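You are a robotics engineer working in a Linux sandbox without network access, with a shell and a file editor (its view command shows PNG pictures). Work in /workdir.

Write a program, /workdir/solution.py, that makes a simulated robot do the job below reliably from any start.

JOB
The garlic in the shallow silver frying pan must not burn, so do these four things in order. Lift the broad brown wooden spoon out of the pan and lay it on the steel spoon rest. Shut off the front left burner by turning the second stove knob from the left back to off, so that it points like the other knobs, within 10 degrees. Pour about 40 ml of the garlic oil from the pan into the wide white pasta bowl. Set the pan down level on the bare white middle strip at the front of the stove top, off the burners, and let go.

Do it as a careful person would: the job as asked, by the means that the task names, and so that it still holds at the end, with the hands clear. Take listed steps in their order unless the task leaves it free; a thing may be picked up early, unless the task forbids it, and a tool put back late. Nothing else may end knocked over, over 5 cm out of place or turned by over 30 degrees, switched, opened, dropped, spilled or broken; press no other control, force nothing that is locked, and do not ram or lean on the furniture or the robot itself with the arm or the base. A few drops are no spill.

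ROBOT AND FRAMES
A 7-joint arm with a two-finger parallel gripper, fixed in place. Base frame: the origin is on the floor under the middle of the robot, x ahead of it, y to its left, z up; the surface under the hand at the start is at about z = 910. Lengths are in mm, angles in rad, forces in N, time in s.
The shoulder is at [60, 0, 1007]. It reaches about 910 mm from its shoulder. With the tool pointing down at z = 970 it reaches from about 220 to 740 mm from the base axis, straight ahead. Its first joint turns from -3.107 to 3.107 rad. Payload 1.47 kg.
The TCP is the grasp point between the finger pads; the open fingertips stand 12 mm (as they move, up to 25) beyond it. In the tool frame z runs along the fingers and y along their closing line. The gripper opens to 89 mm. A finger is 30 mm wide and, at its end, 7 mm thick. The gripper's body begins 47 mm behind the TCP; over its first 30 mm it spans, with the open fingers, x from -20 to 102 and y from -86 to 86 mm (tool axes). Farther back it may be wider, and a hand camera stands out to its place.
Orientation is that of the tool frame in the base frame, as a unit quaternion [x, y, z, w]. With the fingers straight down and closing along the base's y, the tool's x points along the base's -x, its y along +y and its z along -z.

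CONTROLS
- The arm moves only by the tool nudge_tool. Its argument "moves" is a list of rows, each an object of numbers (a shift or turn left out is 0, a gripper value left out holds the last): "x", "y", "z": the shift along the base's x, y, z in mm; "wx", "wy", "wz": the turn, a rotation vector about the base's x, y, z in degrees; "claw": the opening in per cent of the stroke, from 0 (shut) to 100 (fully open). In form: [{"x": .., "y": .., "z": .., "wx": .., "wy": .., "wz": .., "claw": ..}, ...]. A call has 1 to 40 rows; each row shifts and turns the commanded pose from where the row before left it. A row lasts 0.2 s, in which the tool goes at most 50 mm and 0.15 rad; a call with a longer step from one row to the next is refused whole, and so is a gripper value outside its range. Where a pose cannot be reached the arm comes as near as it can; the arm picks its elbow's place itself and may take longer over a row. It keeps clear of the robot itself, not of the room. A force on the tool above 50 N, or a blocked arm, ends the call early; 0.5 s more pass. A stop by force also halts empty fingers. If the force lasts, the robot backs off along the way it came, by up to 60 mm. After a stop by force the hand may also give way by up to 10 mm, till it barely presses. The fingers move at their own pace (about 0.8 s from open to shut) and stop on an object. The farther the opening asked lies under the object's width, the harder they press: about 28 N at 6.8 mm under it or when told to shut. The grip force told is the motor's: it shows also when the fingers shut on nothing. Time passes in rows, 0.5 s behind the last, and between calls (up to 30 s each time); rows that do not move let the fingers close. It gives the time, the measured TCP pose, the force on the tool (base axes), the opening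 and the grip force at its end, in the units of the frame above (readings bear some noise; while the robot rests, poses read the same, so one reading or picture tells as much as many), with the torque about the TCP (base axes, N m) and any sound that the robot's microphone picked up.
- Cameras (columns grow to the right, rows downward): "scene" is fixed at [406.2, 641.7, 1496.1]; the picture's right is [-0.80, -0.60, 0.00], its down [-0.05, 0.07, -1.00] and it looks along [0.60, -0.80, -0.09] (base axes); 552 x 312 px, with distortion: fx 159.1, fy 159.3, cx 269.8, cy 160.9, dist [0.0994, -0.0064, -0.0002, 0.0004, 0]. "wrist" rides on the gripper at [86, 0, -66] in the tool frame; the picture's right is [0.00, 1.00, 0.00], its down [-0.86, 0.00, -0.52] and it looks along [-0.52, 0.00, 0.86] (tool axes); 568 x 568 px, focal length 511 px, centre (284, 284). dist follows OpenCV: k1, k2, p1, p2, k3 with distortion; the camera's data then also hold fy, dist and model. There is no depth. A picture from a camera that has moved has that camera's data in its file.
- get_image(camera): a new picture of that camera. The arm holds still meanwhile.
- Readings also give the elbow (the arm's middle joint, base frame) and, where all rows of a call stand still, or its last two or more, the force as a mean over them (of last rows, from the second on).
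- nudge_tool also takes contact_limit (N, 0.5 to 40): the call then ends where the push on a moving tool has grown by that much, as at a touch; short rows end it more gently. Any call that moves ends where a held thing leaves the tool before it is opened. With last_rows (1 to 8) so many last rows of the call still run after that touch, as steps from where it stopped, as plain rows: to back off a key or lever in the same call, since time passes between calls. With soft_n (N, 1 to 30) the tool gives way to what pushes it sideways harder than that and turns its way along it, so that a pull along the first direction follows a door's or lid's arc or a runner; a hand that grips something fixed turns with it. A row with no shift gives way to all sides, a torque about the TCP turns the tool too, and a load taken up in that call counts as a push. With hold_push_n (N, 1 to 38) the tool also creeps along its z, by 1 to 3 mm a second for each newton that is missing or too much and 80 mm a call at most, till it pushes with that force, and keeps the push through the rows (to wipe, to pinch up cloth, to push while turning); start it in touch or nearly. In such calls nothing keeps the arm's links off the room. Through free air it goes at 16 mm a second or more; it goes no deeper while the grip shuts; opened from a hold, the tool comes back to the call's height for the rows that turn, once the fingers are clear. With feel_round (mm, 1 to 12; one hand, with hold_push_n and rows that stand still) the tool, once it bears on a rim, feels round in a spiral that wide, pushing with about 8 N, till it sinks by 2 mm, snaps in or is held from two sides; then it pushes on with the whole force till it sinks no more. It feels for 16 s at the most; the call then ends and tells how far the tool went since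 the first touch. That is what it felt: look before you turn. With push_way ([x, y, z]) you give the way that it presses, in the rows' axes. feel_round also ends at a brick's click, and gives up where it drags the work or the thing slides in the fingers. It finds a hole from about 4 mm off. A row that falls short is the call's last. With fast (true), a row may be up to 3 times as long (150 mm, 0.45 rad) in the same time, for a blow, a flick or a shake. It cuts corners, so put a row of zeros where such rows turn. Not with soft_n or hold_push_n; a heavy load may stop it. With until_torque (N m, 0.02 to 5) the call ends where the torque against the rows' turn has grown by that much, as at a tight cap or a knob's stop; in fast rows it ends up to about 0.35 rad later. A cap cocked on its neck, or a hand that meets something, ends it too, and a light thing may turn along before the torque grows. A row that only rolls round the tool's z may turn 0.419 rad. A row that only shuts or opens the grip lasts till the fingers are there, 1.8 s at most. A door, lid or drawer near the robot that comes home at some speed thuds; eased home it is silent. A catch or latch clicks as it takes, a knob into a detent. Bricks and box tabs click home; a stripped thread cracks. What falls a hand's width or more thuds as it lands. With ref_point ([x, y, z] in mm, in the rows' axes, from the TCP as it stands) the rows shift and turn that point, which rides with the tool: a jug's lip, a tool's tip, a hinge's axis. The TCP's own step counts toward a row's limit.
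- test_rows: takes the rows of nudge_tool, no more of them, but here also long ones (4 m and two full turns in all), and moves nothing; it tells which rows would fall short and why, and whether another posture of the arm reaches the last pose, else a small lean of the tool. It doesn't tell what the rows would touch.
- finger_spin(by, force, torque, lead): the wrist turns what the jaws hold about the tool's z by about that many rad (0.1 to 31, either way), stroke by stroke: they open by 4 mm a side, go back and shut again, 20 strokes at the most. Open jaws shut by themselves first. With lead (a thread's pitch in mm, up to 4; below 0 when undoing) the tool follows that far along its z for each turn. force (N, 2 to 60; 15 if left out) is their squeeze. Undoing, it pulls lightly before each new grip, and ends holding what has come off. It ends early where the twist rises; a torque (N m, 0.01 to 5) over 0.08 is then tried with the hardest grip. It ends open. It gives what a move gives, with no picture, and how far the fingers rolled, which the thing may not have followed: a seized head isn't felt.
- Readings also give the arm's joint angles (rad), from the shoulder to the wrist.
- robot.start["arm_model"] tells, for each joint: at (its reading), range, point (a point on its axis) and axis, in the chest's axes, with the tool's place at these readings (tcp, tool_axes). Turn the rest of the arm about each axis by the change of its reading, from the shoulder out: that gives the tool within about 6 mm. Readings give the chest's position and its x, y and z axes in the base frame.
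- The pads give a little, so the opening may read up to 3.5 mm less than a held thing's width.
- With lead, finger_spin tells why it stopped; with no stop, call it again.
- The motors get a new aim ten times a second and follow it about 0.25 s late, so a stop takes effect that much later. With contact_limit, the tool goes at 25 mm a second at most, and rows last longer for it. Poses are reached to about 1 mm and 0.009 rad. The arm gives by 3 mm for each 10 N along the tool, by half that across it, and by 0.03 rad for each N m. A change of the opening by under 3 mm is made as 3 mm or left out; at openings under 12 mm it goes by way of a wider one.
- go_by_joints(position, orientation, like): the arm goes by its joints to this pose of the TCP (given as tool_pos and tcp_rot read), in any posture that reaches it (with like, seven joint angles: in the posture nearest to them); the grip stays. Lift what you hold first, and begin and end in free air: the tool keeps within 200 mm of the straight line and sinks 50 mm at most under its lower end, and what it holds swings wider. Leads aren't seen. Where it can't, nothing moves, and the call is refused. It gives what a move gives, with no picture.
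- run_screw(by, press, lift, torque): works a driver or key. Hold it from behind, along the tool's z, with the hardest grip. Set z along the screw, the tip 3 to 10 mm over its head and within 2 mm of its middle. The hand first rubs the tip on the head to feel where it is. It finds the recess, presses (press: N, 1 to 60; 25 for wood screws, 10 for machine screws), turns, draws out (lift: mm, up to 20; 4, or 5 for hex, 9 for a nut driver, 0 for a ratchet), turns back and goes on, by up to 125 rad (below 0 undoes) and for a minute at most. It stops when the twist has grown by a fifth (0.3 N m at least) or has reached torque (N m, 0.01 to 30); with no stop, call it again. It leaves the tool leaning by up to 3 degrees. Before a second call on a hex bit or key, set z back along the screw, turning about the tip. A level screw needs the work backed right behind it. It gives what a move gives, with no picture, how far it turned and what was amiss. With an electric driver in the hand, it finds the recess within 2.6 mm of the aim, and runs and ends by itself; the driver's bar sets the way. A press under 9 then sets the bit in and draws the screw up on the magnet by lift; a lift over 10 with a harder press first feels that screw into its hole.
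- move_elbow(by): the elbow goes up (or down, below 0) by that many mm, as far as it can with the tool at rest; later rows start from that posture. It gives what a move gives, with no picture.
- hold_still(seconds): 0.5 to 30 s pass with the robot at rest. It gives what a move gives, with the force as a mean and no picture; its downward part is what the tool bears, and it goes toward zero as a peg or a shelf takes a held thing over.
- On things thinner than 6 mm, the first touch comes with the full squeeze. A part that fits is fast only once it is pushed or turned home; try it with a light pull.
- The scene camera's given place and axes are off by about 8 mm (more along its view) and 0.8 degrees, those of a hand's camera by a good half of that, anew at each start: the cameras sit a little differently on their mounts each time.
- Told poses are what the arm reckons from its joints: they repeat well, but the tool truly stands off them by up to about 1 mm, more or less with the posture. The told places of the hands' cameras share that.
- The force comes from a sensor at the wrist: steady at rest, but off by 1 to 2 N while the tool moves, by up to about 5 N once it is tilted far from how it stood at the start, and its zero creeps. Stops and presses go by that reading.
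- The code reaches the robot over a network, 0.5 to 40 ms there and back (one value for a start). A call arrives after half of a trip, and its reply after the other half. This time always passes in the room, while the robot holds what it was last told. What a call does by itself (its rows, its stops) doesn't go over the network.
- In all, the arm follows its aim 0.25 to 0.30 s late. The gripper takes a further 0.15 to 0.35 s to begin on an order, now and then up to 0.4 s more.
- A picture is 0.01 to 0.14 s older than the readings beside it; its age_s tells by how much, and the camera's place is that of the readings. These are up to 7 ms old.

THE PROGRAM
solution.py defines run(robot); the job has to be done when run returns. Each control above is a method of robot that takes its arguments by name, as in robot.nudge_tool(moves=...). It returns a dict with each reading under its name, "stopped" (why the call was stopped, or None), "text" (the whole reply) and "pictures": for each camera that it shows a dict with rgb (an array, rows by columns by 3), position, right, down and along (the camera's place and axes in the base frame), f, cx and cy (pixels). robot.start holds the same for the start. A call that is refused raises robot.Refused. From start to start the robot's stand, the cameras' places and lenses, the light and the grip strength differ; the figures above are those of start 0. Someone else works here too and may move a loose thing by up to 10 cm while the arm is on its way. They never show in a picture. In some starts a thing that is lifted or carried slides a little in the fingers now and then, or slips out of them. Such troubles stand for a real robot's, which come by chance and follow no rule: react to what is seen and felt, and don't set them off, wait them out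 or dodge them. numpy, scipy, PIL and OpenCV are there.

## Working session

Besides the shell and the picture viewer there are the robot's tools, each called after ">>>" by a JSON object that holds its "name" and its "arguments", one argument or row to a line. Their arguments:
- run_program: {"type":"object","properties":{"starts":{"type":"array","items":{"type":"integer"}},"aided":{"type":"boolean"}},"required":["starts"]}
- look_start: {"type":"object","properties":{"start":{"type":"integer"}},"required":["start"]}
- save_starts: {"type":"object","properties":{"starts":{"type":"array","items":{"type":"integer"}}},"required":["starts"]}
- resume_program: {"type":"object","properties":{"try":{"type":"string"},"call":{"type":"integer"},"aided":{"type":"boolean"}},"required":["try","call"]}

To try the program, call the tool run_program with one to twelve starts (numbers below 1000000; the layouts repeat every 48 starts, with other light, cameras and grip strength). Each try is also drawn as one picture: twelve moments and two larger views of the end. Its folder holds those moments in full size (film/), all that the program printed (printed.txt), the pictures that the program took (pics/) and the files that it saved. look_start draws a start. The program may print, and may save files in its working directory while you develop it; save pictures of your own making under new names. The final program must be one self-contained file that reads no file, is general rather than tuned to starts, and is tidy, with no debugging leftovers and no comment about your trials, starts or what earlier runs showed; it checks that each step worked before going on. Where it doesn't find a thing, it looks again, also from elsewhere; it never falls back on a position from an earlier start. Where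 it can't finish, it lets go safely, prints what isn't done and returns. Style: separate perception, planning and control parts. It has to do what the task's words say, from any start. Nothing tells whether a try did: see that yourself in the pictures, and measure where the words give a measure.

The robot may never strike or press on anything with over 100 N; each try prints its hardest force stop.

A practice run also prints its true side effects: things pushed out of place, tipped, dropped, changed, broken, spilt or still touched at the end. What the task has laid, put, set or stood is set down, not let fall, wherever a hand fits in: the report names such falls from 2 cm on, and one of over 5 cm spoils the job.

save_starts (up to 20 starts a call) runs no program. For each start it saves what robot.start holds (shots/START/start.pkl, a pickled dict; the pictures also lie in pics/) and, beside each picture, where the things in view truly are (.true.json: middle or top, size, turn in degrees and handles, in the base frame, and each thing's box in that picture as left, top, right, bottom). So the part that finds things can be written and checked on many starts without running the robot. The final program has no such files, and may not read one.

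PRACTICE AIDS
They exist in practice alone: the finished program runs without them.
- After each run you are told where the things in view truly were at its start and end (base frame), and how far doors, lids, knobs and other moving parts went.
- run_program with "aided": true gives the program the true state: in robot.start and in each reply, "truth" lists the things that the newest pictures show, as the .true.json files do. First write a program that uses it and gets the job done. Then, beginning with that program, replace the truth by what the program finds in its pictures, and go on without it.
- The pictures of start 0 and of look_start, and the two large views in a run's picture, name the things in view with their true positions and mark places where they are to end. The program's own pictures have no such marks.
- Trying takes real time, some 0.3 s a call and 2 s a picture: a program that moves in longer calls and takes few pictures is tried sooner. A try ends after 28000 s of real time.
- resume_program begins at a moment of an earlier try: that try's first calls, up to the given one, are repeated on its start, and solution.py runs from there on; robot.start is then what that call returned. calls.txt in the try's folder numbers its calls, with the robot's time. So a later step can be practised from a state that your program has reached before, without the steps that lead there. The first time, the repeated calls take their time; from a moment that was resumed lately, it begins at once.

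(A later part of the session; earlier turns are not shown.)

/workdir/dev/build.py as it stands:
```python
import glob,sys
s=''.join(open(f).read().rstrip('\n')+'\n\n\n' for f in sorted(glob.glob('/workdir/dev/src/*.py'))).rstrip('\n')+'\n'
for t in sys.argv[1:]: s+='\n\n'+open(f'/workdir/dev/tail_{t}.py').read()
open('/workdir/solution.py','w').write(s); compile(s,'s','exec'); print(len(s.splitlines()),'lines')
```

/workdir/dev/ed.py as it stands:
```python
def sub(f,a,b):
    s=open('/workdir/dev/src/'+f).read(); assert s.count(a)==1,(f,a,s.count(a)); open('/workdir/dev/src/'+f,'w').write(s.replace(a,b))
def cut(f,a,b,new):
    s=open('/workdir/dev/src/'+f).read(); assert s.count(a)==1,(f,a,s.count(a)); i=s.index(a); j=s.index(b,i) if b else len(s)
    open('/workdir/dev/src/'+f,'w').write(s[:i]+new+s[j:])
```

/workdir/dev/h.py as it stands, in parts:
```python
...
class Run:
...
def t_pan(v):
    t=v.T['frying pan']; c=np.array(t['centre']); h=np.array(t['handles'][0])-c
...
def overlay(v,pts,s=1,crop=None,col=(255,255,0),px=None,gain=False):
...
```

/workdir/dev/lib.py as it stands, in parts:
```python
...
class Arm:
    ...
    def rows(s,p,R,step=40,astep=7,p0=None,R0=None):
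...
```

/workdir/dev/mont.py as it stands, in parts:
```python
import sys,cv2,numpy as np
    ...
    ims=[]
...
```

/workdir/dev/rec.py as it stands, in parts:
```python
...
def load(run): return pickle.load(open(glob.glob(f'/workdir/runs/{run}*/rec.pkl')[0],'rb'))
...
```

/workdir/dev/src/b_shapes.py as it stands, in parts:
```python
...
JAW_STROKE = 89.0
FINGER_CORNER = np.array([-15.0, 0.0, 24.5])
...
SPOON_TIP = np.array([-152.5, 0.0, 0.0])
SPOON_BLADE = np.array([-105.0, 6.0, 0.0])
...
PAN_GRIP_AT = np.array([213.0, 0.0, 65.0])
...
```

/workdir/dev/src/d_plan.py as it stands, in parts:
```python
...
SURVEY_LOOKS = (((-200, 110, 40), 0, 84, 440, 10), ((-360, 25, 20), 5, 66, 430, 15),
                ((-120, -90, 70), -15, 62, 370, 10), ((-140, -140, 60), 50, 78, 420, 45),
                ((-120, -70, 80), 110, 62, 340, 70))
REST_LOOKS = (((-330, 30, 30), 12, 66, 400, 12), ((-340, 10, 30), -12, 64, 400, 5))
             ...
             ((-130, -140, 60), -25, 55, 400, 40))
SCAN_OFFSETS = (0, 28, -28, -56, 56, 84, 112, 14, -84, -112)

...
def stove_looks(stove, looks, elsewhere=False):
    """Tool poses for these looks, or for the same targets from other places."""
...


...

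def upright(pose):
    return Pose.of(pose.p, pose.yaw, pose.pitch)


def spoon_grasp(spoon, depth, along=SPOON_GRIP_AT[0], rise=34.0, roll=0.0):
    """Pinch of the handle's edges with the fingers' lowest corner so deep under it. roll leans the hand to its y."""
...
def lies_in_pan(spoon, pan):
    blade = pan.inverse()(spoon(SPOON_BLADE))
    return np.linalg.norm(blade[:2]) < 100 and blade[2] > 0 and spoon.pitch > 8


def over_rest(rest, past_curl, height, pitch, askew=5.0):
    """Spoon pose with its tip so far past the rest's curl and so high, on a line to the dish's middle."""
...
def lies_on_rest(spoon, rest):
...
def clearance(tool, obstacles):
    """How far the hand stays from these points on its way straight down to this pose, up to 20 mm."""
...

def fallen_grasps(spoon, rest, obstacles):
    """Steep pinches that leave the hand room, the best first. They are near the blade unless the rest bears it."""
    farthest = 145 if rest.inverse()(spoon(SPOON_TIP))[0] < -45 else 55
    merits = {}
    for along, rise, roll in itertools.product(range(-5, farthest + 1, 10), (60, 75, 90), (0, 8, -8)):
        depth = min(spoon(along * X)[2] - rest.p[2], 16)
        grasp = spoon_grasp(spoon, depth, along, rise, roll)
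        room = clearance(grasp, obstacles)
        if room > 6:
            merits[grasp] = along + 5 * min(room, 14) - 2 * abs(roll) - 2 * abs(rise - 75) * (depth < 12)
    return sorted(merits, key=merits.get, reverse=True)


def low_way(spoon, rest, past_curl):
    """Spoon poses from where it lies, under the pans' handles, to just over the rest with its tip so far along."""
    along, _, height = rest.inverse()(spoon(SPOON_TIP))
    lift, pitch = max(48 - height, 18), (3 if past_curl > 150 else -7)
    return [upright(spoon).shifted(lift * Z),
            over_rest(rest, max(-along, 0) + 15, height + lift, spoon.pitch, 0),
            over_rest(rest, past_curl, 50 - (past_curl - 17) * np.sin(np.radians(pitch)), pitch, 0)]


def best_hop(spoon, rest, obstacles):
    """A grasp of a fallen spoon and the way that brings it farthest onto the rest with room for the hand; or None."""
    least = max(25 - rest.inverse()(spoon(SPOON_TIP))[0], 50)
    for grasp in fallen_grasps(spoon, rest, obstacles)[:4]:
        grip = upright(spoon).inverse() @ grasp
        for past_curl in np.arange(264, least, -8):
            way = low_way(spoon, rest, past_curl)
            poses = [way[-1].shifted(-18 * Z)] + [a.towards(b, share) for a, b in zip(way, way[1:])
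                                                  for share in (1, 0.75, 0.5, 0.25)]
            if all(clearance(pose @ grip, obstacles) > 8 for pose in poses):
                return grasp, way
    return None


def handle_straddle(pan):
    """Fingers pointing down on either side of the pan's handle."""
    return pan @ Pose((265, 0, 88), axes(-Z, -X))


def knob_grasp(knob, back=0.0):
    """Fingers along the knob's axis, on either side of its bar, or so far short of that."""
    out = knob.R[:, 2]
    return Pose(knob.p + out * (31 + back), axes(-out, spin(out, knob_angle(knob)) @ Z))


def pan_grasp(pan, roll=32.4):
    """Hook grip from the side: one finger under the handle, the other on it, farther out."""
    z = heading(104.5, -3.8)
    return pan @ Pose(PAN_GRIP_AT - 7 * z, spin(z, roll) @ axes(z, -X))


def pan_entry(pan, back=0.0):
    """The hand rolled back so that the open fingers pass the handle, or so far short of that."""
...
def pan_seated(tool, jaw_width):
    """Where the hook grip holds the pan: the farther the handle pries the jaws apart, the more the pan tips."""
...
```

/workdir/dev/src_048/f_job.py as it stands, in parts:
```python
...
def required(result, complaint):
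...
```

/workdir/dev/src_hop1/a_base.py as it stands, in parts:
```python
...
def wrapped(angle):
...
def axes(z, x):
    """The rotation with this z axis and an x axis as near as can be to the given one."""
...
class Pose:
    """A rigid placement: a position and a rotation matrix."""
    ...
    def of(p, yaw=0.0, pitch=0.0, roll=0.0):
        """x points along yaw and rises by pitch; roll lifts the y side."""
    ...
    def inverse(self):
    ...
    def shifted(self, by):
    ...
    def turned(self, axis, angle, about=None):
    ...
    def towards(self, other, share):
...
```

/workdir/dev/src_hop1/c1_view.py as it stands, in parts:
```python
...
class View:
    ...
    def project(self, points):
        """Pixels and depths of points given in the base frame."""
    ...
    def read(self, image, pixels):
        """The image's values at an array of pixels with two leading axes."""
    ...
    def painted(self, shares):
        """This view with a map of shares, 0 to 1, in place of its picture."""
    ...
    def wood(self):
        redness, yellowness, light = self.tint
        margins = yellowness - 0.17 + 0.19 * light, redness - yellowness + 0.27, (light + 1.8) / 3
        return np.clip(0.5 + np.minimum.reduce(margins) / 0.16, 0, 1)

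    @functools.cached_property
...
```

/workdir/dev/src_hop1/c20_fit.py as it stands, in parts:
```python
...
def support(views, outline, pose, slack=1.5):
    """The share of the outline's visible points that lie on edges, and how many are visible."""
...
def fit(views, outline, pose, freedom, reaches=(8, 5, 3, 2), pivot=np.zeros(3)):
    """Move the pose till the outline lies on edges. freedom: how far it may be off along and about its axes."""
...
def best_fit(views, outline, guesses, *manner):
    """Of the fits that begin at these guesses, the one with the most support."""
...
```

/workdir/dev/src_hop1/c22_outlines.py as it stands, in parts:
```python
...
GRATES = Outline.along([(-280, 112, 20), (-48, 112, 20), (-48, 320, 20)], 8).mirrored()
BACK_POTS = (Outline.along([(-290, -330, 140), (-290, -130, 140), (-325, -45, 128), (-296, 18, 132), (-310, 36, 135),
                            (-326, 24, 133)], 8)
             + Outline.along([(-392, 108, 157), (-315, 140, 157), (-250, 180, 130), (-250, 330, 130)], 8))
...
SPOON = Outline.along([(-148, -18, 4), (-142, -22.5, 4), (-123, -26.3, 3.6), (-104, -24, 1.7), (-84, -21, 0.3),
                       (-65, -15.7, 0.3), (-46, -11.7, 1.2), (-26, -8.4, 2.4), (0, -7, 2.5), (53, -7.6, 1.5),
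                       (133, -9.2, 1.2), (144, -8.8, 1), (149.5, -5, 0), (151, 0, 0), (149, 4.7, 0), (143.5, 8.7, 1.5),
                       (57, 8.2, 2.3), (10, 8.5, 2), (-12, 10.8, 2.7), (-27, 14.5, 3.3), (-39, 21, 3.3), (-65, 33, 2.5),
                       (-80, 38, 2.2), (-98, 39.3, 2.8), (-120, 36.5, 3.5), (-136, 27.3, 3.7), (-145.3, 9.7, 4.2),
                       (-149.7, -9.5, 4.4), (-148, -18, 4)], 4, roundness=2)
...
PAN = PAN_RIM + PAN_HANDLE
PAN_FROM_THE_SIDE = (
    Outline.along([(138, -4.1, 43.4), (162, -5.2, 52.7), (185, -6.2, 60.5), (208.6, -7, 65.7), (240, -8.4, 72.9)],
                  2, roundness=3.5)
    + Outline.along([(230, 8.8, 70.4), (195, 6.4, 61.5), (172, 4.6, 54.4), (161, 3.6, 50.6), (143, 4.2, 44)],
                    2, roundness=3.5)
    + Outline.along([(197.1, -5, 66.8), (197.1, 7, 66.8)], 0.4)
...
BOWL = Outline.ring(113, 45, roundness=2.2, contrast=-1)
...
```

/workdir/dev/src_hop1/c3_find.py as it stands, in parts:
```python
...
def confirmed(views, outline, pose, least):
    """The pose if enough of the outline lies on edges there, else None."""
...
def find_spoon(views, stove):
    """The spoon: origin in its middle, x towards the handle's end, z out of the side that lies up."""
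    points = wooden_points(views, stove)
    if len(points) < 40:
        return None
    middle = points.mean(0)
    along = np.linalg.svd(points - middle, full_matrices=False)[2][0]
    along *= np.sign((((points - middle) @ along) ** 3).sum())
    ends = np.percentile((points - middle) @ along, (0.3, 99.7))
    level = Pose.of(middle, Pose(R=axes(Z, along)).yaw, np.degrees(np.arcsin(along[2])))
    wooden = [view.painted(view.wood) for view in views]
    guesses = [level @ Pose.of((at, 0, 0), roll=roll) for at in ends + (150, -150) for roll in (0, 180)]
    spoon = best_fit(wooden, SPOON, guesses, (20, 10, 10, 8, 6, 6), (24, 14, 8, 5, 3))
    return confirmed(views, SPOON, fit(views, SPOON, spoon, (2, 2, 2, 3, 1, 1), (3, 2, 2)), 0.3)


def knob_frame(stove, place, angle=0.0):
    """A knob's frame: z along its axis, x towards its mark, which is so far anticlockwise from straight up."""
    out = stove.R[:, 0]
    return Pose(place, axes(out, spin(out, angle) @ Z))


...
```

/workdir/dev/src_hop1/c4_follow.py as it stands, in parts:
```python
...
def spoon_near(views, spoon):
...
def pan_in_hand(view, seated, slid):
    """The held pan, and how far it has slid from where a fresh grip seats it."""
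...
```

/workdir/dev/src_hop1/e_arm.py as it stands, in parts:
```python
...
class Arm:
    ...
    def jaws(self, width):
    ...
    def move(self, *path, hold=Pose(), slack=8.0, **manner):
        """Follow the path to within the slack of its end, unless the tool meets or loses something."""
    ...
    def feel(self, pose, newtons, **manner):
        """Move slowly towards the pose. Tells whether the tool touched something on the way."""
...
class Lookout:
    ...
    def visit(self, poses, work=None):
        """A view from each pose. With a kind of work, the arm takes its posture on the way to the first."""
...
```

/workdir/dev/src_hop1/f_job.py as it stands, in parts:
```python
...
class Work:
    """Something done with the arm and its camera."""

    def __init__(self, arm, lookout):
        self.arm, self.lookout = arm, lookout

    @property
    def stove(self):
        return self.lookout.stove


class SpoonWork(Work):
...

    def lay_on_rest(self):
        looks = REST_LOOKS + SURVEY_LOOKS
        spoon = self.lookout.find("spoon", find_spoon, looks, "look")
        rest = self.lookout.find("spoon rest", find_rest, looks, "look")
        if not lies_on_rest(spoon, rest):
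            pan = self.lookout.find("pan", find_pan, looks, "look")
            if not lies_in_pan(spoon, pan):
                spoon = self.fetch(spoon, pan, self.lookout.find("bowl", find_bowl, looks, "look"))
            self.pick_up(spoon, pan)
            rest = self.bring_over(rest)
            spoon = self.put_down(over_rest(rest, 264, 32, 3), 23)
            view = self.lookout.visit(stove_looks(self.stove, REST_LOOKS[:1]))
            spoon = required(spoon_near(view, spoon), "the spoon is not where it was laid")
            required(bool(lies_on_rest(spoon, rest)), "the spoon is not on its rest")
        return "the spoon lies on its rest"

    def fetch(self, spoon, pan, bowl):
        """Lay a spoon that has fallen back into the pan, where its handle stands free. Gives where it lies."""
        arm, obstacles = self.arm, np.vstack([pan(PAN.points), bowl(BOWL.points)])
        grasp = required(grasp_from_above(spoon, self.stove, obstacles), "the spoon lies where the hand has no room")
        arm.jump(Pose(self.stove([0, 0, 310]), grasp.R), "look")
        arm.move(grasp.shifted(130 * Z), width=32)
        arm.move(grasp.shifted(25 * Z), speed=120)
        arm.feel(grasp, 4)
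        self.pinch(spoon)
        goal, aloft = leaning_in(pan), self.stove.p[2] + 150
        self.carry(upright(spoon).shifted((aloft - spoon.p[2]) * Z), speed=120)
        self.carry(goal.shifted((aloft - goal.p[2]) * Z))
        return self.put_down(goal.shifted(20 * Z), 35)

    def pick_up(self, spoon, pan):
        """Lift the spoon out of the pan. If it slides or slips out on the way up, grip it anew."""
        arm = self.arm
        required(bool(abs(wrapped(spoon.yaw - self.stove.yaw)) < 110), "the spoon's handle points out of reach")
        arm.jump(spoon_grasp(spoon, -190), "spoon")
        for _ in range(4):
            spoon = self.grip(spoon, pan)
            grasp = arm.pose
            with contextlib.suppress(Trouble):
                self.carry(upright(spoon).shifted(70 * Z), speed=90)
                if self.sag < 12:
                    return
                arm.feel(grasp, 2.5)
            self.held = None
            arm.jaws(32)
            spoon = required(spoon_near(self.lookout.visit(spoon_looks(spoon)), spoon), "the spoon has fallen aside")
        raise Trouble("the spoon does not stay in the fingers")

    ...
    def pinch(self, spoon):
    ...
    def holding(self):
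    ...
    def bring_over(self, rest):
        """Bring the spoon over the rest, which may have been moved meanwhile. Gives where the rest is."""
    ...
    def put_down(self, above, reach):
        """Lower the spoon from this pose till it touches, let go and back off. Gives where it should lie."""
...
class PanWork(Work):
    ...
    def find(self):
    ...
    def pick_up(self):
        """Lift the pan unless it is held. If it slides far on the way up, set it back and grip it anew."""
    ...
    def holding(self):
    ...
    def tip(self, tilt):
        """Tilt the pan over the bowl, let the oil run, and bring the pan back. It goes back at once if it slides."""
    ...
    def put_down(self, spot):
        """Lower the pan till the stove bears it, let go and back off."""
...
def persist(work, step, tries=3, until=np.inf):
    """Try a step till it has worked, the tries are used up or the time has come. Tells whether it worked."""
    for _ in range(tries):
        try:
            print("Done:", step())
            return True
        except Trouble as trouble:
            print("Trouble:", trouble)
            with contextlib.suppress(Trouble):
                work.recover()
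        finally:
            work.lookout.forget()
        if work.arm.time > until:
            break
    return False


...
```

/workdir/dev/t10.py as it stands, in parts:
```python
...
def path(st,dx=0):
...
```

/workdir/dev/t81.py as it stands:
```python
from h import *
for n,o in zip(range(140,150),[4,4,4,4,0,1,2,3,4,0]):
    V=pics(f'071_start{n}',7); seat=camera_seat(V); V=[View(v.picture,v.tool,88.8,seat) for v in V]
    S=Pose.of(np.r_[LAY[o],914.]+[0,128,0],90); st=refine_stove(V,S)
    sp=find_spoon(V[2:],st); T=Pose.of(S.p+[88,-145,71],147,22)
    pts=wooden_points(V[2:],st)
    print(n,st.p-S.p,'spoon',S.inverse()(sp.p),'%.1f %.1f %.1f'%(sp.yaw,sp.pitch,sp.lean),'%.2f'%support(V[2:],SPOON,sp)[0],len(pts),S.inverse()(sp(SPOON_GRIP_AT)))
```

```bash
cd /workdir/dev; python3 - <<'E'
from ed import *
sub('c1_view.py','''        redness, yellowness, light = self.tint
        margins = yellowness - 0.17 + 0.19 * light, redness - yellowness + 0.27, (light + 1.8) / 3
''','''        redness, yellowness, light = self.tint
        redness = redness + 0.25 * (self.smooth[..., 0] > 250)  # redder than a clipped pixel can show
        margins = yellowness - 0.17 + 0.19 * light, redness - yellowness + 0.27, (light + 1.8) / 3
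''')
cut('c3_find.py','''    level = Pose.of(middle, Pose(R=axes(Z, along)).yaw''','''def knob_frame''','''    wooden = [view.painted(view.wood) for view in views]
    guesses = [Pose.of(middle, Pose(R=axes(Z, along)).yaw, pitch) @ Pose.of((at, 0, 0), roll=roll)
               for pitch in (np.degrees(np.arcsin(along[2])), 10) for at in ends + (150, -150) for roll in (0, 180)]
    rough = [fit(wooden, SPOON, guess, (20, 10, 10, 8, 6, 6), (24, 14, 8, 5, 3)) for guess in guesses]
    return confirmed(views, SPOON, best_fit(views, SPOON, rough, (2, 2, 2, 3, 1, 1), (3, 2, 2)), 0.45)


''')
cut('d_plan.py','def fallen_grasps','def low_way','''def fallen_grasps(spoon, rest, obstacles, rise):
    """Pinches that leave the hand room, with their merits. They are near the blade unless the rest bears it."""
    farthest = 145 if rest.inverse()(spoon(SPOON_TIP))[0] < -45 else 55
    for along, roll in itertools.product(range(-5, farthest + 1, 10), (0, 7, -7, 14, -14)):
        depth = min(spoon(along * X)[2] - rest.p[2], 16)
        grasp = spoon_grasp(spoon, depth, along, rise, roll)
        room = clearance(grasp, obstacles)
        if room > 6:
            yield along + 5 * min(room, 14) - 3 * abs(roll) - (90 - rise) * (depth < 12), grasp


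''')
cut('d_plan.py','def best_hop','def knob_grasp','''def best_hop(spoon, rest, obstacles):
    """A grasp of a fallen spoon and the way that brings it farthest onto the rest with room for the hand; or None."""
    least = max(25 - rest.inverse()(spoon(SPOON_TIP))[0], 50)
    hops = []
    for rise in (60, 75, 90):
        for merit, grasp in sorted(fallen_grasps(spoon, rest, obstacles, rise), key=lambda pair: -pair[0])[:2]:
            grip = upright(spoon).inverse() @ grasp
            for past_curl in np.arange(264, least, -8):
                way = low_way(spoon, rest, past_curl)
                poses = [way[-1].shifted(-18 * Z)] + [a.towards(b, share) for a, b in zip(way, way[1:])
                                                      for share in (1, 0.75, 0.5, 0.25)]
                if all(clearance(pose @ grip, obstacles) > 8 for pose in poses):
                    hops.append((merit + past_curl, grasp, way))
                    break
    return max(hops, key=lambda hop: hop[0])[1:] if hops else None


def handle_in_the_way(pan, spoon, stove):
    """Whether the pan's handle stands over the front of the strip, with the spoon lying low under it."""
    along, _, height = stove.inverse()(spoon(SPOON.points)).T
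    return wrapped(pan.yaw - stove.yaw) > HANDLE_ASIDE + 7 and along.max() > -90 and height.max() < 55


def handle_swing(pan, stove):
    """Tool poses that straddle the pan's handle from above, push it round towards the front, and leave it."""
    straddle = pan @ Pose((265, 0, 88), axes(-Z, -X))
    arc = [straddle.turned(Z, turn, pan.p)
           for turn in np.linspace(0, wrapped(stove.yaw + HANDLE_ASIDE - 3 - pan.yaw), 5)]
    return [arc[0].shifted(50 * Z), *arc, arc[-1].shifted(60 * Z)]


''')
sub('d_plan.py','''SCAN_OFFSETS =''','''FALLEN_LOOKS = (((-230, 50, 30), 0, 84, 470, 10), ((-220, -10, 30), -22, 60, 430, 10),
                ((-190, -50, 40), 40, 70, 450, 35))
SCAN_OFFSETS =''')
sub('d_plan.py','''def upright(pose):''','''HANDLE_ASIDE = 38.0  # the yaw on the stove at which the pan's handle leaves the strip free


def upright(pose):''')
sub('d_plan.py','''    blade = pan.inverse()(spoon(SPOON_BLADE))
    return np.linalg.norm(blade[:2]) < 100 and blade[2] > 0 and spoon.pitch > 8
''','''    tip = pan.inverse()(spoon(SPOON_TIP))
    return np.linalg.norm(tip[:2]) < 135 and tip[2] > -5 and spoon.pitch > 8
''')
cut('f_job.py','''    def lay_on_rest(self):''','''    def pick_up(self, spoon, pan):''','''    def lay_on_rest(self):
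        spoon = self.lookout.find("spoon", find_spoon, FALLEN_LOOKS, "look")
        rest = self.lookout.find("spoon rest", find_rest, FALLEN_LOOKS + REST_LOOKS, "look")
        if not lies_on_rest(spoon, rest):
            pan = self.lookout.find("pan", find_pan, SURVEY_LOOKS, "look")
            if lies_in_pan(spoon, pan):
                self.pick_up(spoon, pan)
                rest = self.bring_over(rest)
                spoon = self.look_again(self.put_down(over_rest(rest, 264, 32, 3), 23), REST_LOOKS[:1])
            else:
                spoon = self.fetch(spoon, rest, pan, self.lookout.find("bowl", find_bowl, SURVEY_LOOKS, "look"))
            required(bool(lies_on_rest(spoon, rest)), "the spoon is not on its rest")
        return "the spoon lies on its rest"

    def look_again(self, spoon, looks):
        views = self.lookout.visit(stove_looks(self.stove, looks))
        return required(spoon_near(views, spoon), "the spoon is not where it was laid")

    def fetch(self, spoon, rest, pan, bowl):
        """Bring a spoon that has fallen onto the rest in low hops, gripping it farther out each time."""
        for _ in range(4):
            if lies_on_rest(spoon, rest) or self.arm.time > self.until:
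                break
            if handle_in_the_way(pan, spoon, self.stove):
                above, *swing = handle_swing(pan, self.stove)
                self.arm.move(above, width=45)
                self.arm.move(*swing, speed=110)
                pan = Pose.of(pan.p, self.stove.yaw + HANDLE_ASIDE)
            obstacles = np.vstack([pan(PAN.points), bowl(BOWL.points), self.stove((GRATES + BACK_POTS).points)])
            grasp, way = required(best_hop(spoon, rest, obstacles), "the spoon lies where the hand has no room")
            spoon = self.look_again(self.hop(spoon, grasp, way), FALLEN_LOOKS[1::-1])
        return spoon

    def hop(self, spoon, grasp, way):
        """Pinch the spoon from above, take it along the way, set it down and rise. Gives where it should lie."""
        arm = self.arm
        arm.move(grasp.shifted(150 * Z), grasp.shifted(14 * Z), width=32)
        arm.feel(grasp.shifted(-2 * Z), 4)
        self.pinch(upright(spoon))
        arm.move(*way, hold=self.held, speed=110, turn_rate=30)
        required(self.holding(), "the spoon has slipped out")
        arm.feel(arm.pose.shifted(-28 * Z), 2.5)
        laid, self.held = arm.pose @ self.held @ upright(spoon).inverse() @ spoon, None
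        arm.jaws(32)
        arm.move(arm.pose.shifted(150 * Z), slack=np.inf)
        arm.jaws(JAW_STROKE)
        return laid

''')
sub('f_job.py','''    """Something done with the arm and its camera."""
''','''    """Something done with the arm and its camera."""

    until = np.inf  # the time after which nothing new is begun
''')
sub('f_job.py','''    for _ in range(tries):
        try:
            print("Done:", step())''','''    work.until = until
    for _ in range(tries):
        try:
            print("Done:", step())''')
E
cat > t78.py <<'E'
from h import *
S=Pose.of((331,-357,914),90); bowl=Pose(S([-163,219,20])); rest=S@Pose.of((-282,27,0),-0.7)
C=[((-77.5,9.1,5),43,0),((-77.5,9.1,15.7),43,8),((-97.2,79.3,4),15,0),((-173.2,49.5,69.9),4,16),((-284.3,46.2,35.7),6,3),((-108.9,56.8,4.3),30,0),((-142,-1.5,6),42,0),((-110,-20,5),55,0),((-120,40,5),10,0),((-200,50,20),5,-7),((-95,-40,60),50,22),((-100,-50,35),55,-13),((-330,45,33),5,3)]
for p,yaw,pitch in C:
    sp=S@Pose.of(p,yaw,pitch); print(p,yaw,pitch); pan=S@Pose.of((-171,-217,20),62)
    if lies_in_pan(sp,pan): print('   in pan'); continue
    for k in range(5):
        if lies_on_rest(sp,rest): print('    on rest'); break
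        if handle_in_the_way(pan,sp,S): pan=Pose.of(pan.p,S.yaw+38); print('    swing')
        obs=np.vstack([pan(PAN.points),bowl(BOWL.points),S((GRATES+BACK_POTS).points)])
        t=time.time(); hop=best_hop(sp,rest,obs)
        if hop is None:
            print('    none',len(list(fallen_grasps(sp,rest,obs,90))),'%.2f'%(time.time()-t)); break
        g,way=hop; grip=upright(sp).inverse()@g
        s='    along %.0f rise %.0f roll %.0f room %.1f'%(grip(FINGER_CORNER)[0],np.degrees(np.arctan2(np.hypot(*grip.R[1:,2]),-grip.R[0,2])),np.degrees(np.arctan2(-grip.R[1,2],-grip.R[2,2])),clearance(g,obs))
        e=way[-1]; W=[Pose.of((x,y,914),90)@S.inverse()@q for q in (g,e@grip) for x,y in((381,-357),(281,-407),(281,-307))]
        print(s,'-> tip',rest.inverse()(e(SPOON_TIP)),'tcp',S.inverse()((e@grip).p),'wrist',[round(np.linalg.norm(w(-270*Z)-[60,0,1007])) for w in W],'t %.2f'%(time.time()-t))
        sp=upright(e).shifted(-16*Z)
        if sp([151,0,0])[2]<919: sp=sp.shifted((919-sp([151,0,0])[2])*Z)
E
python3 t78.py; python3 t81.py
```

```text
(-77.5, 9.1, 5) 43 0
    swing
    along 55 rise 60 roll 0 room 20.0 -> tip [-168.     0.    42.1] tcp [-244.8   26.5   76.6] wrist [387, 394, 310, 606, 607, 522] t 0.43
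    along 145 rise 60 roll -0 room 20.0 -> tip [-240.     0.    38.3] tcp [-226.3   26.3   66.6] wrist [529, 522, 441, 588, 588, 503] t 0.42
    on rest
(-77.5, 9.1, 15.7) 43 8
    swing
    along 55 rise 60 roll 0 room 20.0 -> tip [-144.     0.    65.5] tcp [-219.2   26.2   52.9] wrist [429, 433, 351, 539, 533, 449] t 0.43
    along 145 rise 60 roll -0 room 20.0 -> tip [-240.     0.    38.3] tcp [-226.5   26.3   69.3] wrist [465, 449, 370, 589, 589, 504] t 0.46
    on rest
(-97.2, 79.3, 4) 15 0
    swing
    along 15 rise 60 roll -14 room 6.3 -> tip [-144.     0.    65.5] tcp [-257.6   20.7   69. ] wrist [427, 414, 335, 607, 596, 514] t 0.44
    along 145 rise 60 roll -0 room 20.0 -> tip [-240.     0.    38.3] tcp [-226.5   26.3   69.3] wrist [465, 449, 370, 589, 589, 504] t 0.47
    on rest
(-173.2, 49.5, 69.9) 4 16
    along 55 rise 60 roll 0 room 20.0 -> tip [-144.     0.    65.5] tcp [-219.2   26.2   52.9] wrist [560, 561, 482, 539, 533, 449] t 0.48
    along 145 rise 90 roll -0 room 12.1 -> tip [-176.     0.    41.7] tcp [-176.5   25.7   67.7] wrist [589, 590, 504, 668, 674, 588] t 0.51
    along 145 rise 60 roll -0 room 11.8 -> tip [-240.     0.    38.3] tcp [-226.3   26.3   66.6] wrist [535, 528, 447, 588, 588, 503] t 0.44
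    on rest
(-284.3, 46.2, 35.7) 6 3
    along 145 rise 75 roll 0 room 11.6 -> tip [-200.     0.    40.4] tcp [-193.7   25.9   67.1] wrist [564, 570, 485, 624, 626, 541] t 0.52
    along 145 rise 60 roll -0 room 20.0 -> tip [-240.     0.    38.3] tcp [-226.3   26.3   66.6] wrist [552, 548, 465, 588, 588, 503] t 0.34
    on rest
(-108.9, 56.8, 4.3) 30 0
    swing
    along 45 rise 60 roll -7 room 7.4 -> tip [-152.     0.    42.9] tcp [-238.8   23.5   77.4] wrist [395, 397, 314, 618, 613, 530] t 0.38
    along 145 rise 60 roll -0 room 20.0 -> tip [-240.     0.    38.3] tcp [-226.3   26.3   66.6] wrist [518, 509, 429, 588, 588, 503] t 0.43
    on rest
(-142, -1.5, 6) 42 0
    swing
    along 55 rise 75 roll 0 room 14.7 -> tip [-128.     0.    63.5] tcp [-209.5   26.1   60.6] wrist [518, 522, 436, 593, 593, 508] t 0.39
    along 135 rise 60 roll -0 room 20.0 -> tip [-232.     0.    38.7] tcp [-228.5   26.3   70. ] wrist [461, 444, 366, 591, 591, 506] t 0.49
    on rest
(-110, -20, 5) 55 0
    swing
    along 55 rise 60 roll 0 room 17.8 -> tip [-168.     0.    42.1] tcp [-244.8   26.5   76.6] wrist [438, 451, 362, 606, 607, 522] t 0.40
    along 145 rise 60 roll -0 room 20.0 -> tip [-240.     0.    38.3] tcp [-226.3   26.3   66.6] wrist [529, 522, 441, 588, 588, 503] t 0.41
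    on rest
(-120, 40, 5) 10 0
    swing
    along 55 rise 60 roll -0 room 20.0 -> tip [-168.     0.    42.1] tcp [-244.8   26.5   76.6] wrist [418, 408, 330, 606, 607, 522] t 0.40
    along 145 rise 60 roll -0 room 20.0 -> tip [-240.     0.    38.3] tcp [-226.3   26.3   66.6] wrist [529, 522, 441, 588, 588, 503] t 0.41
    on rest
(-200, 50, 20) 5 -7
    swing
    along 135 rise 60 roll -0 room 19.8 -> tip [-248.     0.    37.9] tcp [-245.    26.5   78.1] wrist [387, 374, 296, 607, 608, 523] t 0.57
    on rest
(-95, -40, 60) 50 22
    none 0 0.23
(-100, -50, 35) 55 -13
    none 0 0.25
(-330, 45, 33) 5 3
    along 145 rise 60 roll -14 room 16.4 -> tip [-240.     0.    38.3] tcp [-226.3   23.2   66.2] wrist [555, 548, 466, 618, 608, 527] t 0.37
    on rest
140 [-0.4  1.7  0. ] spoon [-139.7  -90.4   70.6] 147.2 17.4 17.6 0.83 1681 [-77.8   5.9 106.5]
141 [-0.4  1.   0. ] spoon [-140.3  -90.3   70.6] 147.3 17.6 17.6 0.80 1699 [-78.4   5.9 106.9]
142 [ 0.2 -1.3  0. ] spoon [-142.   -91.    71.5] 147.1 17.6 17.6 0.77 1771 [-79.9   5.  107.8]
143 [-0.3 -0.7  0. ] spoon [-142.3  -90.2   70.7] 147.0 17.5 17.6 0.82 1765 [-79.9   5.8 106.7]
144 [-1.3  0.9  0. ] spoon [-140.6  -89.    70.6] 146.9 17.6 17.7 0.80 1629 [-78.1   6.9 106.8]
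145 [-0.9 -0.1  0. ] spoon [-141.7  -89.9   70.8] 147.0 17.8 17.8 0.75 1722 [-79.5   5.9 107.5]
146 [ 1.1 -1.1  0. ] spoon [-142.4  -91.3   71.3] 147.0 17.3 17.4 0.83 1694 [-80.    4.8 106.9]
147 [1.1 1.5 0. ] spoon [-139.8  -91.5   71.1] 147.1 17.5 17.6 0.80 1731 [-77.7   4.5 107.2]
148 [6.1 2.8 0. ] spoon [-141.6  -91.7   71.3] 145.7 17.2 17.4 0.67 1695 [-77.1   3.1 106.8]
149 [ 0.8 -0.2  0. ] spoon [-141.2  -91.3   71.1] 147.2 17.4 17.5 0.79 1680 [-79.1   4.9 106.9]
```

```bash
cd /workdir/dev; python3 build.py log
```

```text
1557 lines
```

>>> {"name": "run_program", "arguments": {
  "starts": [136],
  "aided": true
}}

```text
start 136: the program ran to its end; ended at 193 s after 128 calls; force stops 0; side effects: none; picture: runs/072_start136/film.png
truly, at the start (base frame, mm): wooden spoon middle [419.0, -502.0, 985.0], turned 147.0 degrees; spoon rest middle [302.0, -761.0, 930.0], turned -91.0 degrees; front left burner knob middle [535.0, -353.0, 838.0], turned to 90.0 degrees (shut 0.0, open 165.0); frying pan middle [458.0, -479.0, 978.0], turned 152.0 degrees; pasta bowl middle [112.0, -519.0, 956.0], turned 180.0 degrees; stove middle strip top [331.0, -485.0, 914.0], turned 180.0 degrees; hood light knob middle [100.0, -471.0, 1655.0], turned to 90.0 degrees (shut 0.0, open 90.0)
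truly, at the end (base frame, mm): wooden spoon middle [291.0, -755.0, 944.0], turned 95.0 degrees; spoon rest middle [302.0, -761.0, 930.0], turned -91.0 degrees; front left burner knob middle [535.0, -353.0, 838.0], turned to -0.0 degrees (shut 0.0, open 165.0); frying pan middle [278.0, -378.0, 958.0], turned 120.0 degrees; pasta bowl middle [112.0, -519.0, 956.0], turned 180.0 degrees; stove middle strip top [331.0, -485.0, 914.0], turned 180.0 degrees; oven knob middle [333.0, -353.0, 838.0], turned to 0.0 degrees (shut 0.0, open 265.0)
truly, parts that move: front left burner knob turns from 0 (shut) to 165 (open) degrees: 90 at the start, -0 to 90 on the way, -0 at the end; hood light knob turns from 0 (shut) to 90 (open) degrees: 90 at the start, 90 to 90 on the way, 90 at the end; oven knob turns from 0 (shut) to 265 (open) degrees: 0 at the start, 0 to 0 on the way, 0 at the end; back left burner knob turns from 0 (shut) to 165 (open) degrees: 0 at the start, 0 to 0 on the way, 0 at the end; front right burner knob turns from 0 (shut) to 165 (open) degrees: 0 at the start, 0 to 0 on the way, 0 at the end; back right burner knob turns from 0 (shut) to 165 (open) degrees: 0 at the start, 0 to 0 on the way, 0 at the end; oven door turns from 0 (shut) to 88 (open) degrees: -0 at the start, -0 to -0 on the way, -0 at the end
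Done: the spoon lies on its rest
Done: the knob points 1 degrees from off
Done: the bowl holds about 47 ml
Done: the pan stands on the strip
```

```bash
cd /workdir/dev; cat tail_replay.py; sed -n 20,34p ../runs/065_start136/calls.txt; grep -n "STOP\|SOUND" ../runs/065_start136/log.txt | head; grep -E "pan_in_hand|oil_in|next_tilt" ../runs/072_start136/log.txt | cut -c1-170
```

```text
def run(robot):
    np.set_printoptions(precision=1,suppress=True)
    arm=Arm(robot); rest=Pose.of((303.6,-639.6,914),89.3)
    spoon=Pose.of((422.1,-498.8,986.3+70),161,17.4); hold=arm.pose.inverse()@spoon
    poses,_=arm.sample([over_rest(rest,-15,90,17)],hold,140,30,0.3)
    for i in range(0,len(poses),2):
        st=arm.nudge([dict(zip(("x","y","z","wx","wy","wz"),np.r_[a.step_to(b)].tolist())) for a,b in zip([arm.pose]+poses[i:i+1],poses[i:i+2])])
        r=robot.get_image(camera='wrist'); t=[t for t in r['truth'] if t['name']=='wooden spoon']
        print(i+2,arm.time,arm.width,st,[(arm.pose.inverse()(x['centre']),x['tilt']) for x in t])
        if st: break
20 28.6 s nudge_tool
21 30.4 s nudge_tool
22 31.9 s nudge_tool
23 33.3 s nudge_tool
24 35.2 s nudge_tool
25 35.2 s get_image
26 37.6 s nudge_tool
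27 39.0 s nudge_tool
28 41.1 s nudge_tool
29 43.0 s nudge_tool
30 44.7 s go_by_joints
31 45.9 s nudge_tool
32 45.9 s get_image
33 47.4 s nudge_tool
34 47.5 s get_image
10:37.6 STOP stopped in row 9: the held thing left the tool; the commanded pose is  [-0.2 -0.1 -0.4]
21:99.7 STOP stopped in row 18: the torque grew by the amount asked; the commanded  [-2.1  1.4 -0.6]
100.0 #22 pan_in_hand PAN_FROM_THE_SIDE 0.80/0.45 167 OK [ 547.1 -531.5  960.6] 151.0 -2.7 2.7 w 36.7 fz -10.4
102.5 #23 pan_in_hand PAN_FROM_THE_SIDE 0.84/0.45 167 OK [ 547.  -516.5 1001.7] 151.6 -0.2 0.2 w 36.7 fz -10.7
107.3 #24 pan_in_hand PAN_FROM_THE_SIDE 0.85/0.45 167 OK [ 396.8 -511.2  985.3] 125.2 -0.0 0.0 w 36.7 fz -10.6
107.3 oil_in_bowl 0.0 []
107.3 next_tilt 36.8 []
114.6 #25 pan_in_hand PAN_FROM_THE_SIDE 0.77/0.45 166 OK [  79.1 -383.6 1028.6] 101.5 26.0 26.0 w 36.7 fz -10.4
117.0 #26 pan_in_hand PAN_FROM_THE_SIDE 0.78/0.45 166 OK [  82.1 -384.4 1032.5] 102.3 32.0 32.0 w 36.7 fz -10.7
118.9 #27 pan_in_hand PAN_FROM_THE_SIDE 0.82/0.45 165 OK [  82.6 -387.8 1041.8] 102.2 35.1 35.1 w 36.7 fz -10.4
125.7 #28 pan_in_hand PAN_FROM_THE_SIDE 0.80/0.45 165 OK [  81.4 -389.2 1045.1] 101.6 36.7 36.7 w 36.4 fz -10.3
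127.9 #29 pan_in_hand PAN_FROM_THE_SIDE 0.78/0.45 166 OK [  82.3 -383.4 1027.4] 102.2 26.1 26.1 w 36.1 fz -10.3
133.6 #30 pan_in_hand PAN_FROM_THE_SIDE 0.97/0.45 95 OK [ 359.  -491.3 1012.9] 109.6 1.0 1.1 w 38.1 fz -10.5
136.6 #31 pan_in_hand PAN_FROM_THE_SIDE 0.88/0.45 96 OK [ 395.8 -512.6  988.2] 125.2 -1.0 1.1 w 38.1 fz -10.5
136.6 oil_in_bowl 25.7 []
136.6 next_tilt 39.2 [np.float64(36.686015062721395), np.float64(25.729999999999748)]
143.8 #32 pan_in_hand PAN_FROM_THE_SIDE 0.86/0.45 94 OK [  86.4 -383.7 1036.5] 102.0 24.5 24.5 w 37.2 fz -10.3
146.7 #33 pan_in_hand PAN_FROM_THE_SIDE 0.80/0.45 94 OK [  82.3 -386.5 1038.8] 101.9 34.3 34.3 w 37.2 fz -10.2
148.8 #34 pan_in_hand PAN_FROM_THE_SIDE 0.76/0.45 95 OK [  82.8 -392.8 1049.6] 102.2 36.7 36.7 w 36.1 fz -10.3
155.6 #35 pan_in_hand PAN_FROM_THE_SIDE 0.75/0.45 97 OK [  82.4 -391.5 1051.6] 101.9 38.9 38.9 w 36.1 fz -10.2
157.9 #36 pan_in_hand PAN_FROM_THE_SIDE 0.82/0.45 95 OK [  80.3 -381.4 1024.3] 101.7 26.8 26.8 w 35.6 fz -10.6
163.8 #37 pan_in_hand PAN_FROM_THE_SIDE 0.80/0.45 89 OK [ 349.3 -482.8 1017.8] 110.2 0.5 0.7 w 36.1 fz -10.0
167.0 #38 pan_in_hand PAN_FROM_THE_SIDE 0.79/0.45 96 OK [ 395.  -511.   987.8] 124.8 -0.5 0.5 w 36.1 fz -10.3
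167.0 oil_in_bowl 46.9 []
169.9 #39 pan_in_hand PAN_FROM_THE_SIDE 0.74/0.45 89 OK [ 384.  -466.3  943.3] 120.8 0.2 0.2 w 36.1 fz -10.2
173.8 #40 pan_in_hand PAN_FROM_THE_SIDE 0.80/0.45 91 OK [ 337.5 -469.8  925.9] 120.4 -3.0 4.3 w 36.1 fz -8.7
175.8 #41 pan_in_hand PAN_FROM_THE_SIDE 0.70/0.45 94 OK [ 336.5 -468.6  917.6] 121.4 0.1 0.6 w 36.1 fz -7.9
```

```bash
cd /workdir/dev; cat > t84.py <<'E'
from h import *
import re
for d in sorted(glob.glob('/workdir/runs/0[5-7]*_start*')):
    if d.split('/')[-1]<'058' or not os.path.exists(d+'/rec.pkl'): continue
    L=open(d+'/log.txt').read().splitlines()
    if not any('next_tilt' in l for l in L): continue
    rec=pickle.load(open(d+'/rec.pkl','rb')); rows=[]; best=None
    for l in L:
        m=re.match(r'([\d.]+) #(\d+) pan_in_hand \S+ ([\d.]+)/\S+ (\d+) (\w+) \[.*\] (\S+) (\S+) (\S+) w (\S+)',l)
        if m:
            r=rec[int(m[2])]; t=[t for t in r['truth'] if t['name']=='frying pan']
            if t and (best is None or t[0]['tilt']>best[0]):
                class V: T={'frying pan':t[0]}
                P=t_pan(V); tool=Pose(*r['tool']); sl=(pan_seated(tool,r['w']).inverse()(P(PAN_GRIP_AT))-PAN_GRIP_AT)[0]
                best=(t[0]['tilt'],float(m[7]),P.pitch,sl,float(m[9]),int(m[4]))
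        if 'oil_in_bowl' in l:
            if best and best[0]>20: rows.append('true %.1f est %.1f p %.1f sl %5.1f w %.1f n %3d'%best+' -> %5s'%l.split()[2])
            best=None
    print(d.split('/')[-1],' | '.join(rows))
E
python3 t84.py
```

```text
058_start112 true 35.0 est 35.2 p 35.4 sl  -1.1 w 36.9 n 181 ->  17.4 | true 39.0 est 38.7 p 39.3 sl -12.7 w 34.6 n 157 ->  39.8
058_start113 true 36.0 est 37.2 p 36.3 sl   0.6 w 37.1 n 170 ->  22.4 | true 39.0 est 39.9 p 39.0 sl   0.1 w 37.1 n 171 ->  41.5
058_start114 true 36.0 est 36.7 p 36.4 sl  -8.2 w 35.7 n 162 ->  24.9 | true 39.0 est 39.6 p 39.8 sl  -8.2 w 35.7 n 162 ->  39.8
058_start115 true 36.0 est 36.6 p 36.3 sl   1.0 w 36.3 n 171 ->  21.2 | true 39.0 est 40.0 p 39.7 sl  -1.8 w 35.6 n 169 ->  43.2
058_start116 true 35.0 est 36.0 p 35.9 sl  -2.9 w 36.4 n 175 ->  20.3 | true 39.0 est 39.0 p 38.9 sl  -2.6 w 35.5 n 173 ->  40.3
058_start117 true 36.0 est 37.3 p 36.5 sl   0.5 w 36.5 n 183 ->  22.8 | true 39.0 est 39.9 p 39.4 sl  -4.6 w 33.9 n 181 ->  40.3
058_start118 true 36.0 est 37.5 p 37.0 sl  -5.2 w 36.0 n 170 ->  24.1 | true 40.0 est 39.4 p 40.0 sl -16.2 w 36.5 n 114 ->  46.9
058_start119 true 36.0 est 36.4 p 36.7 sl  -0.2 w 36.0 n 177 ->  27.0 | true 37.0 est 37.9 p 37.8 sl -10.0 w 36.0 n 165 ->  36.1
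061_start120 true 35.0 est 36.8 p 36.0 sl  -0.0 w 38.4 n 180 ->  19.1 | true 39.0 est 40.4 p 39.6 sl  -0.1 w 38.4 n 180 ->  42.7
061_start121 true 36.0 est 36.2 p 36.8 sl  -1.5 w 36.1 n 182 ->  27.0 | true 39.0 est 39.2 p 39.3 sl  -2.5 w 35.2 n 183 ->  40.7
061_start122 true 36.0 est 36.9 p 36.0 sl   0.2 w 38.1 n 168 ->  24.9 | true 38.0 est 39.4 p 38.7 sl  -2.3 w 37.7 n 167 ->  39.4
061_start123 true 35.0 est 36.0 p 35.5 sl  -0.9 w 35.5 n 176 ->  18.7 | true 38.0 est 38.5 p 38.2 sl  -2.1 w 32.5 n 177 ->  34.9 | true 38.0 est 39.1 p 38.6 sl  -2.1 w 31.5 n 177 ->  39.0
061_start124 true 35.0 est 37.1 p 35.8 sl   0.1 w 36.5 n 160 ->  18.7 | true 39.0 est 39.9 p 39.2 sl  -1.0 w 35.6 n 161 ->  39.8
061_start125 true 36.0 est 37.1 p 36.5 sl  -6.8 w 41.6 n 175 ->  23.7 | true 39.0 est 39.9 p 39.3 sl  -7.4 w 41.6 n 170 ->  39.8
061_start126 true 36.0 est 36.6 p 36.7 sl   1.0 w 37.4 n 160 ->  24.5 | true 38.0 est 38.1 p 38.2 sl   0.3 w 37.1 n 160 ->  39.0
061_start127 true 36.0 est 36.5 p 36.3 sl  -0.5 w 36.1 n 168 ->  22.0 | true 38.0 est 39.3 p 39.0 sl  -1.3 w 35.3 n 166 ->  39.8
061_start128 true 36.0 est 36.5 p 36.6 sl   0.9 w 36.8 n 184 ->  27.0 | true 38.0 est 38.5 p 39.0 sl   0.7 w 36.0 n 183 ->  39.0
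061_start129 true 35.0 est 36.1 p 35.4 sl   0.1 w 34.4 n 169 ->  19.5 | true 38.0 est 38.5 p 38.4 sl  -1.7 w 31.6 n 167 ->  34.0 | true 38.0 est 39.1 p 38.7 sl  -2.3 w 30.4 n 168 ->  37.8
061_start130 true 36.0 est 36.3 p 36.3 sl  -0.6 w 42.8 n 167 ->  24.1 | true 38.0 est 38.2 p 38.2 sl  -0.6 w 42.8 n 167 ->  37.3
061_start131 true 36.0 est 36.5 p 36.0 sl   0.6 w 36.7 n 173 ->  20.7 | true 39.0 est 39.6 p 39.3 sl  -0.5 w 36.0 n 174 ->  39.8
063_start111 true 36.0 est 36.8 p 36.0 sl  -2.3 w 44.4 n 187 ->  24.5 | true 39.0 est 39.6 p 39.2 sl  -1.6 w 44.4 n 187 ->  43.2
063_start113 true 36.0 est 36.4 p 36.0 sl  -3.3 w 41.7 n 160 ->  21.6 | true 39.0 est 39.4 p 39.6 sl  -3.5 w 41.7 n 159 ->  39.8
063_start114 true 36.0 est 36.4 p 36.6 sl  -6.3 w 41.6 n 165 ->  26.6 | true 37.0 est 37.5 p 37.2 sl  -6.8 w 41.3 n 164 ->  32.0 | true 38.0 est 37.8 p 38.1 sl -13.0 w 37.4 n 136 ->  39.4
063_start115 true 37.0 est 36.4 p 37.0 sl  -9.4 w 42.1 n 144 ->  30.7 | true 38.0 est 37.6 p 37.9 sl -12.3 w 41.6 n  87 ->  36.1
063_start121 true 35.0 est 34.9 p 35.0 sl  -6.4 w 43.1 n 172 ->  15.8 | true 37.0 est 38.2 p 37.9 sl  -8.1 w 38.7 n 170 ->  33.6 | true 39.0 est 39.1 p 39.2 sl -12.0 w 36.7 n 159 ->  42.7
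064_start111 true 36.0 est 36.5 p 36.5 sl   0.2 w 39.6 n 189 ->  23.7 | true 38.0 est 39.1 p 39.0 sl  -0.1 w 39.6 n 189 ->  39.8
064_start114 true 36.0 est 38.3 p 36.4 sl -33.8 w 56.7 n 169 ->  67.2
064_start121 true 36.0 est 36.2 p 36.5 sl  -2.8 w 35.6 n 182 ->  24.5 | true 39.0 est 38.5 p 39.2 sl  -5.9 w 34.3 n 175 ->  39.0
065_start118 true 37.0 est 37.1 p 36.9 sl  -2.3 w 34.7 n 171 ->  28.2 | true 38.0 est 37.6 p 38.4 sl  -6.8 w 34.7 n 160 ->  39.0
065_start119 true 35.0 est 35.6 p 35.6 sl  -2.1 w 35.5 n 174 ->  19.9 | true 37.0 est 36.6 p 37.0 sl  -3.2 w 34.0 n 175 ->  35.7 | true 38.0 est 37.8 p 38.4 sl  -7.6 w 32.9 n 166 ->  38.6
065_start132 true 35.0 est 35.6 p 35.2 sl   0.7 w 36.4 n 180 ->  22.8 | true 37.0 est 37.9 p 37.7 sl  -0.2 w 33.5 n 182 ->  35.7 | true 38.0 est 38.5 p 38.0 sl  -0.6 w 32.8 n 183 ->  39.0
065_start133 true 36.0 est 36.9 p 35.8 sl   0.5 w 36.3 n 175 ->  23.2 | true 38.0 est 39.4 p 38.6 sl  -0.3 w 35.7 n 174 ->  37.8
065_start134 true 36.0 est 36.7 p 36.3 sl   1.2 w 38.4 n 176 ->  22.0 | true 39.0 est 39.7 p 39.3 sl   0.8 w 38.4 n 173 ->  41.9
065_start135 true 35.0 est 36.0 p 35.3 sl   1.3 w 37.6 n 162 ->  21.2 | true 38.0 est 39.1 p 38.7 sl   0.3 w 37.0 n 162 ->  39.0
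065_start137 true 35.0 est 36.6 p 36.0 sl  -0.3 w 36.4 n 184 ->  22.4 | true 39.0 est 39.2 p 39.0 sl  -0.2 w 35.6 n 182 ->  40.3
065_start138 true 36.0 est 36.8 p 36.6 sl   0.0 w 36.8 n 165 ->  26.1 | true 38.0 est 39.0 p 38.8 sl  -0.6 w 36.4 n 166 ->  38.2
065_start139 true 36.0 est 37.2 p 36.3 sl   0.7 w 36.5 n 166 ->  23.7 | true 39.0 est 39.7 p 39.0 sl  -0.1 w 36.0 n 166 ->  39.8
072_start136 true 36.0 est 36.7 p 36.1 sl   0.2 w 36.4 n 165 ->  25.7 | true 40.0 est 38.9 p 40.7 sl -14.9 w 36.1 n  97 ->  46.9
```

```bash
cd /workdir/dev; cat > t85.py <<'E'
from h import *
R=Run('072_start136'); ims=[]
for i in (28,30,32,34,35,36):
    v=R.v[i]; T=t_pan(v); se=pan_seated(v.tool,v.jaw_width); sl=(se.inverse()(T(PAN_GRIP_AT))-PAN_GRIP_AT)
    P,s=pan_in_hand(v,se,sl[0]); d=T.inverse()@P
    print(i,v.jaw_width,'true slide',sl,'true pitch %.1f est %.1f seated %.1f'%(T.pitch,P.pitch,se.pitch),'yaw',T.yaw-se.yaw,P.yaw-se.yaw,'d',d(PAN_GRIP_AT)-PAN_GRIP_AT,v.T['frying pan']['tilt'],support([v],PAN_FROM_THE_SIDE,T),support([v],PAN_FROM_THE_SIDE,P))
    ims.append(overlay(v,[],px=[(v.project(P(PAN_FROM_THE_SIDE.points))[0],(0,255,0)),(v.project(T(PAN_FROM_THE_SIDE.points))[0],(0,0,255))],gain=True))
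cv2.imwrite('/tmp/a.png',np.vstack([np.hstack(ims[:3]),np.hstack(ims[3:])]))
E
python3 t85.py
```

```text
28 36.4 true slide [ 0.2  0.3 -0.4] true pitch 36.1 est 36.7 seated 36.3 yaw 0.14446273316032432 -0.3564869985669361 d [ 0.5 -0.3  0.6] 36 (0.4426889717578888, 165) (0.7886804938316345, 165)
30 38.1 true slide [-8.5 -8.5 -1.5] true pitch 0.9 est 0.6 seated 0.8 yaw -1.8945867725549164 0.17336777044693008 d [-3.8  0.5 -0.6] 2 (0.5031750202178955, 121) (0.9590381979942322, 96)
32 37.2 true slide [-14.4 -10.5  -1.9] true pitch 25.9 est 24.6 seated 25.9 yaw -1.9980949139087585 -0.0505169069227378 d [ 4.6 -1.5  1.6] 25 (0.25594204664230347, 89) (0.8690897822380066, 93)
34 36.1 true slide [-13.8 -11.4  -2. ] true pitch 38.0 est 36.7 seated 38.2 yaw -3.250326386009206 -0.07550663295921822 d [ 4.  -0.   1.7] 38 (0.3893514573574066, 89) (0.764416515827179, 95)
35 36.1 true slide [-14.9 -11.4  -1.9] true pitch 40.7 est 39.6 seated 40.7 yaw -2.907126676156892 -0.9416213720650717 d [ 2.7  2.3 -0.8] 40 (0.30918562412261963, 86) (0.7862499952316284, 90)
36 35.6 true slide [-15.  -11.5  -1.7] true pitch 28.1 est 26.9 seated 28.2 yaw -2.8540503918385696 -0.19925031362194545 d [ 4.7 -0.2  1.3] 28 (0.3530977964401245, 89) (0.824169933795929, 95)
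```

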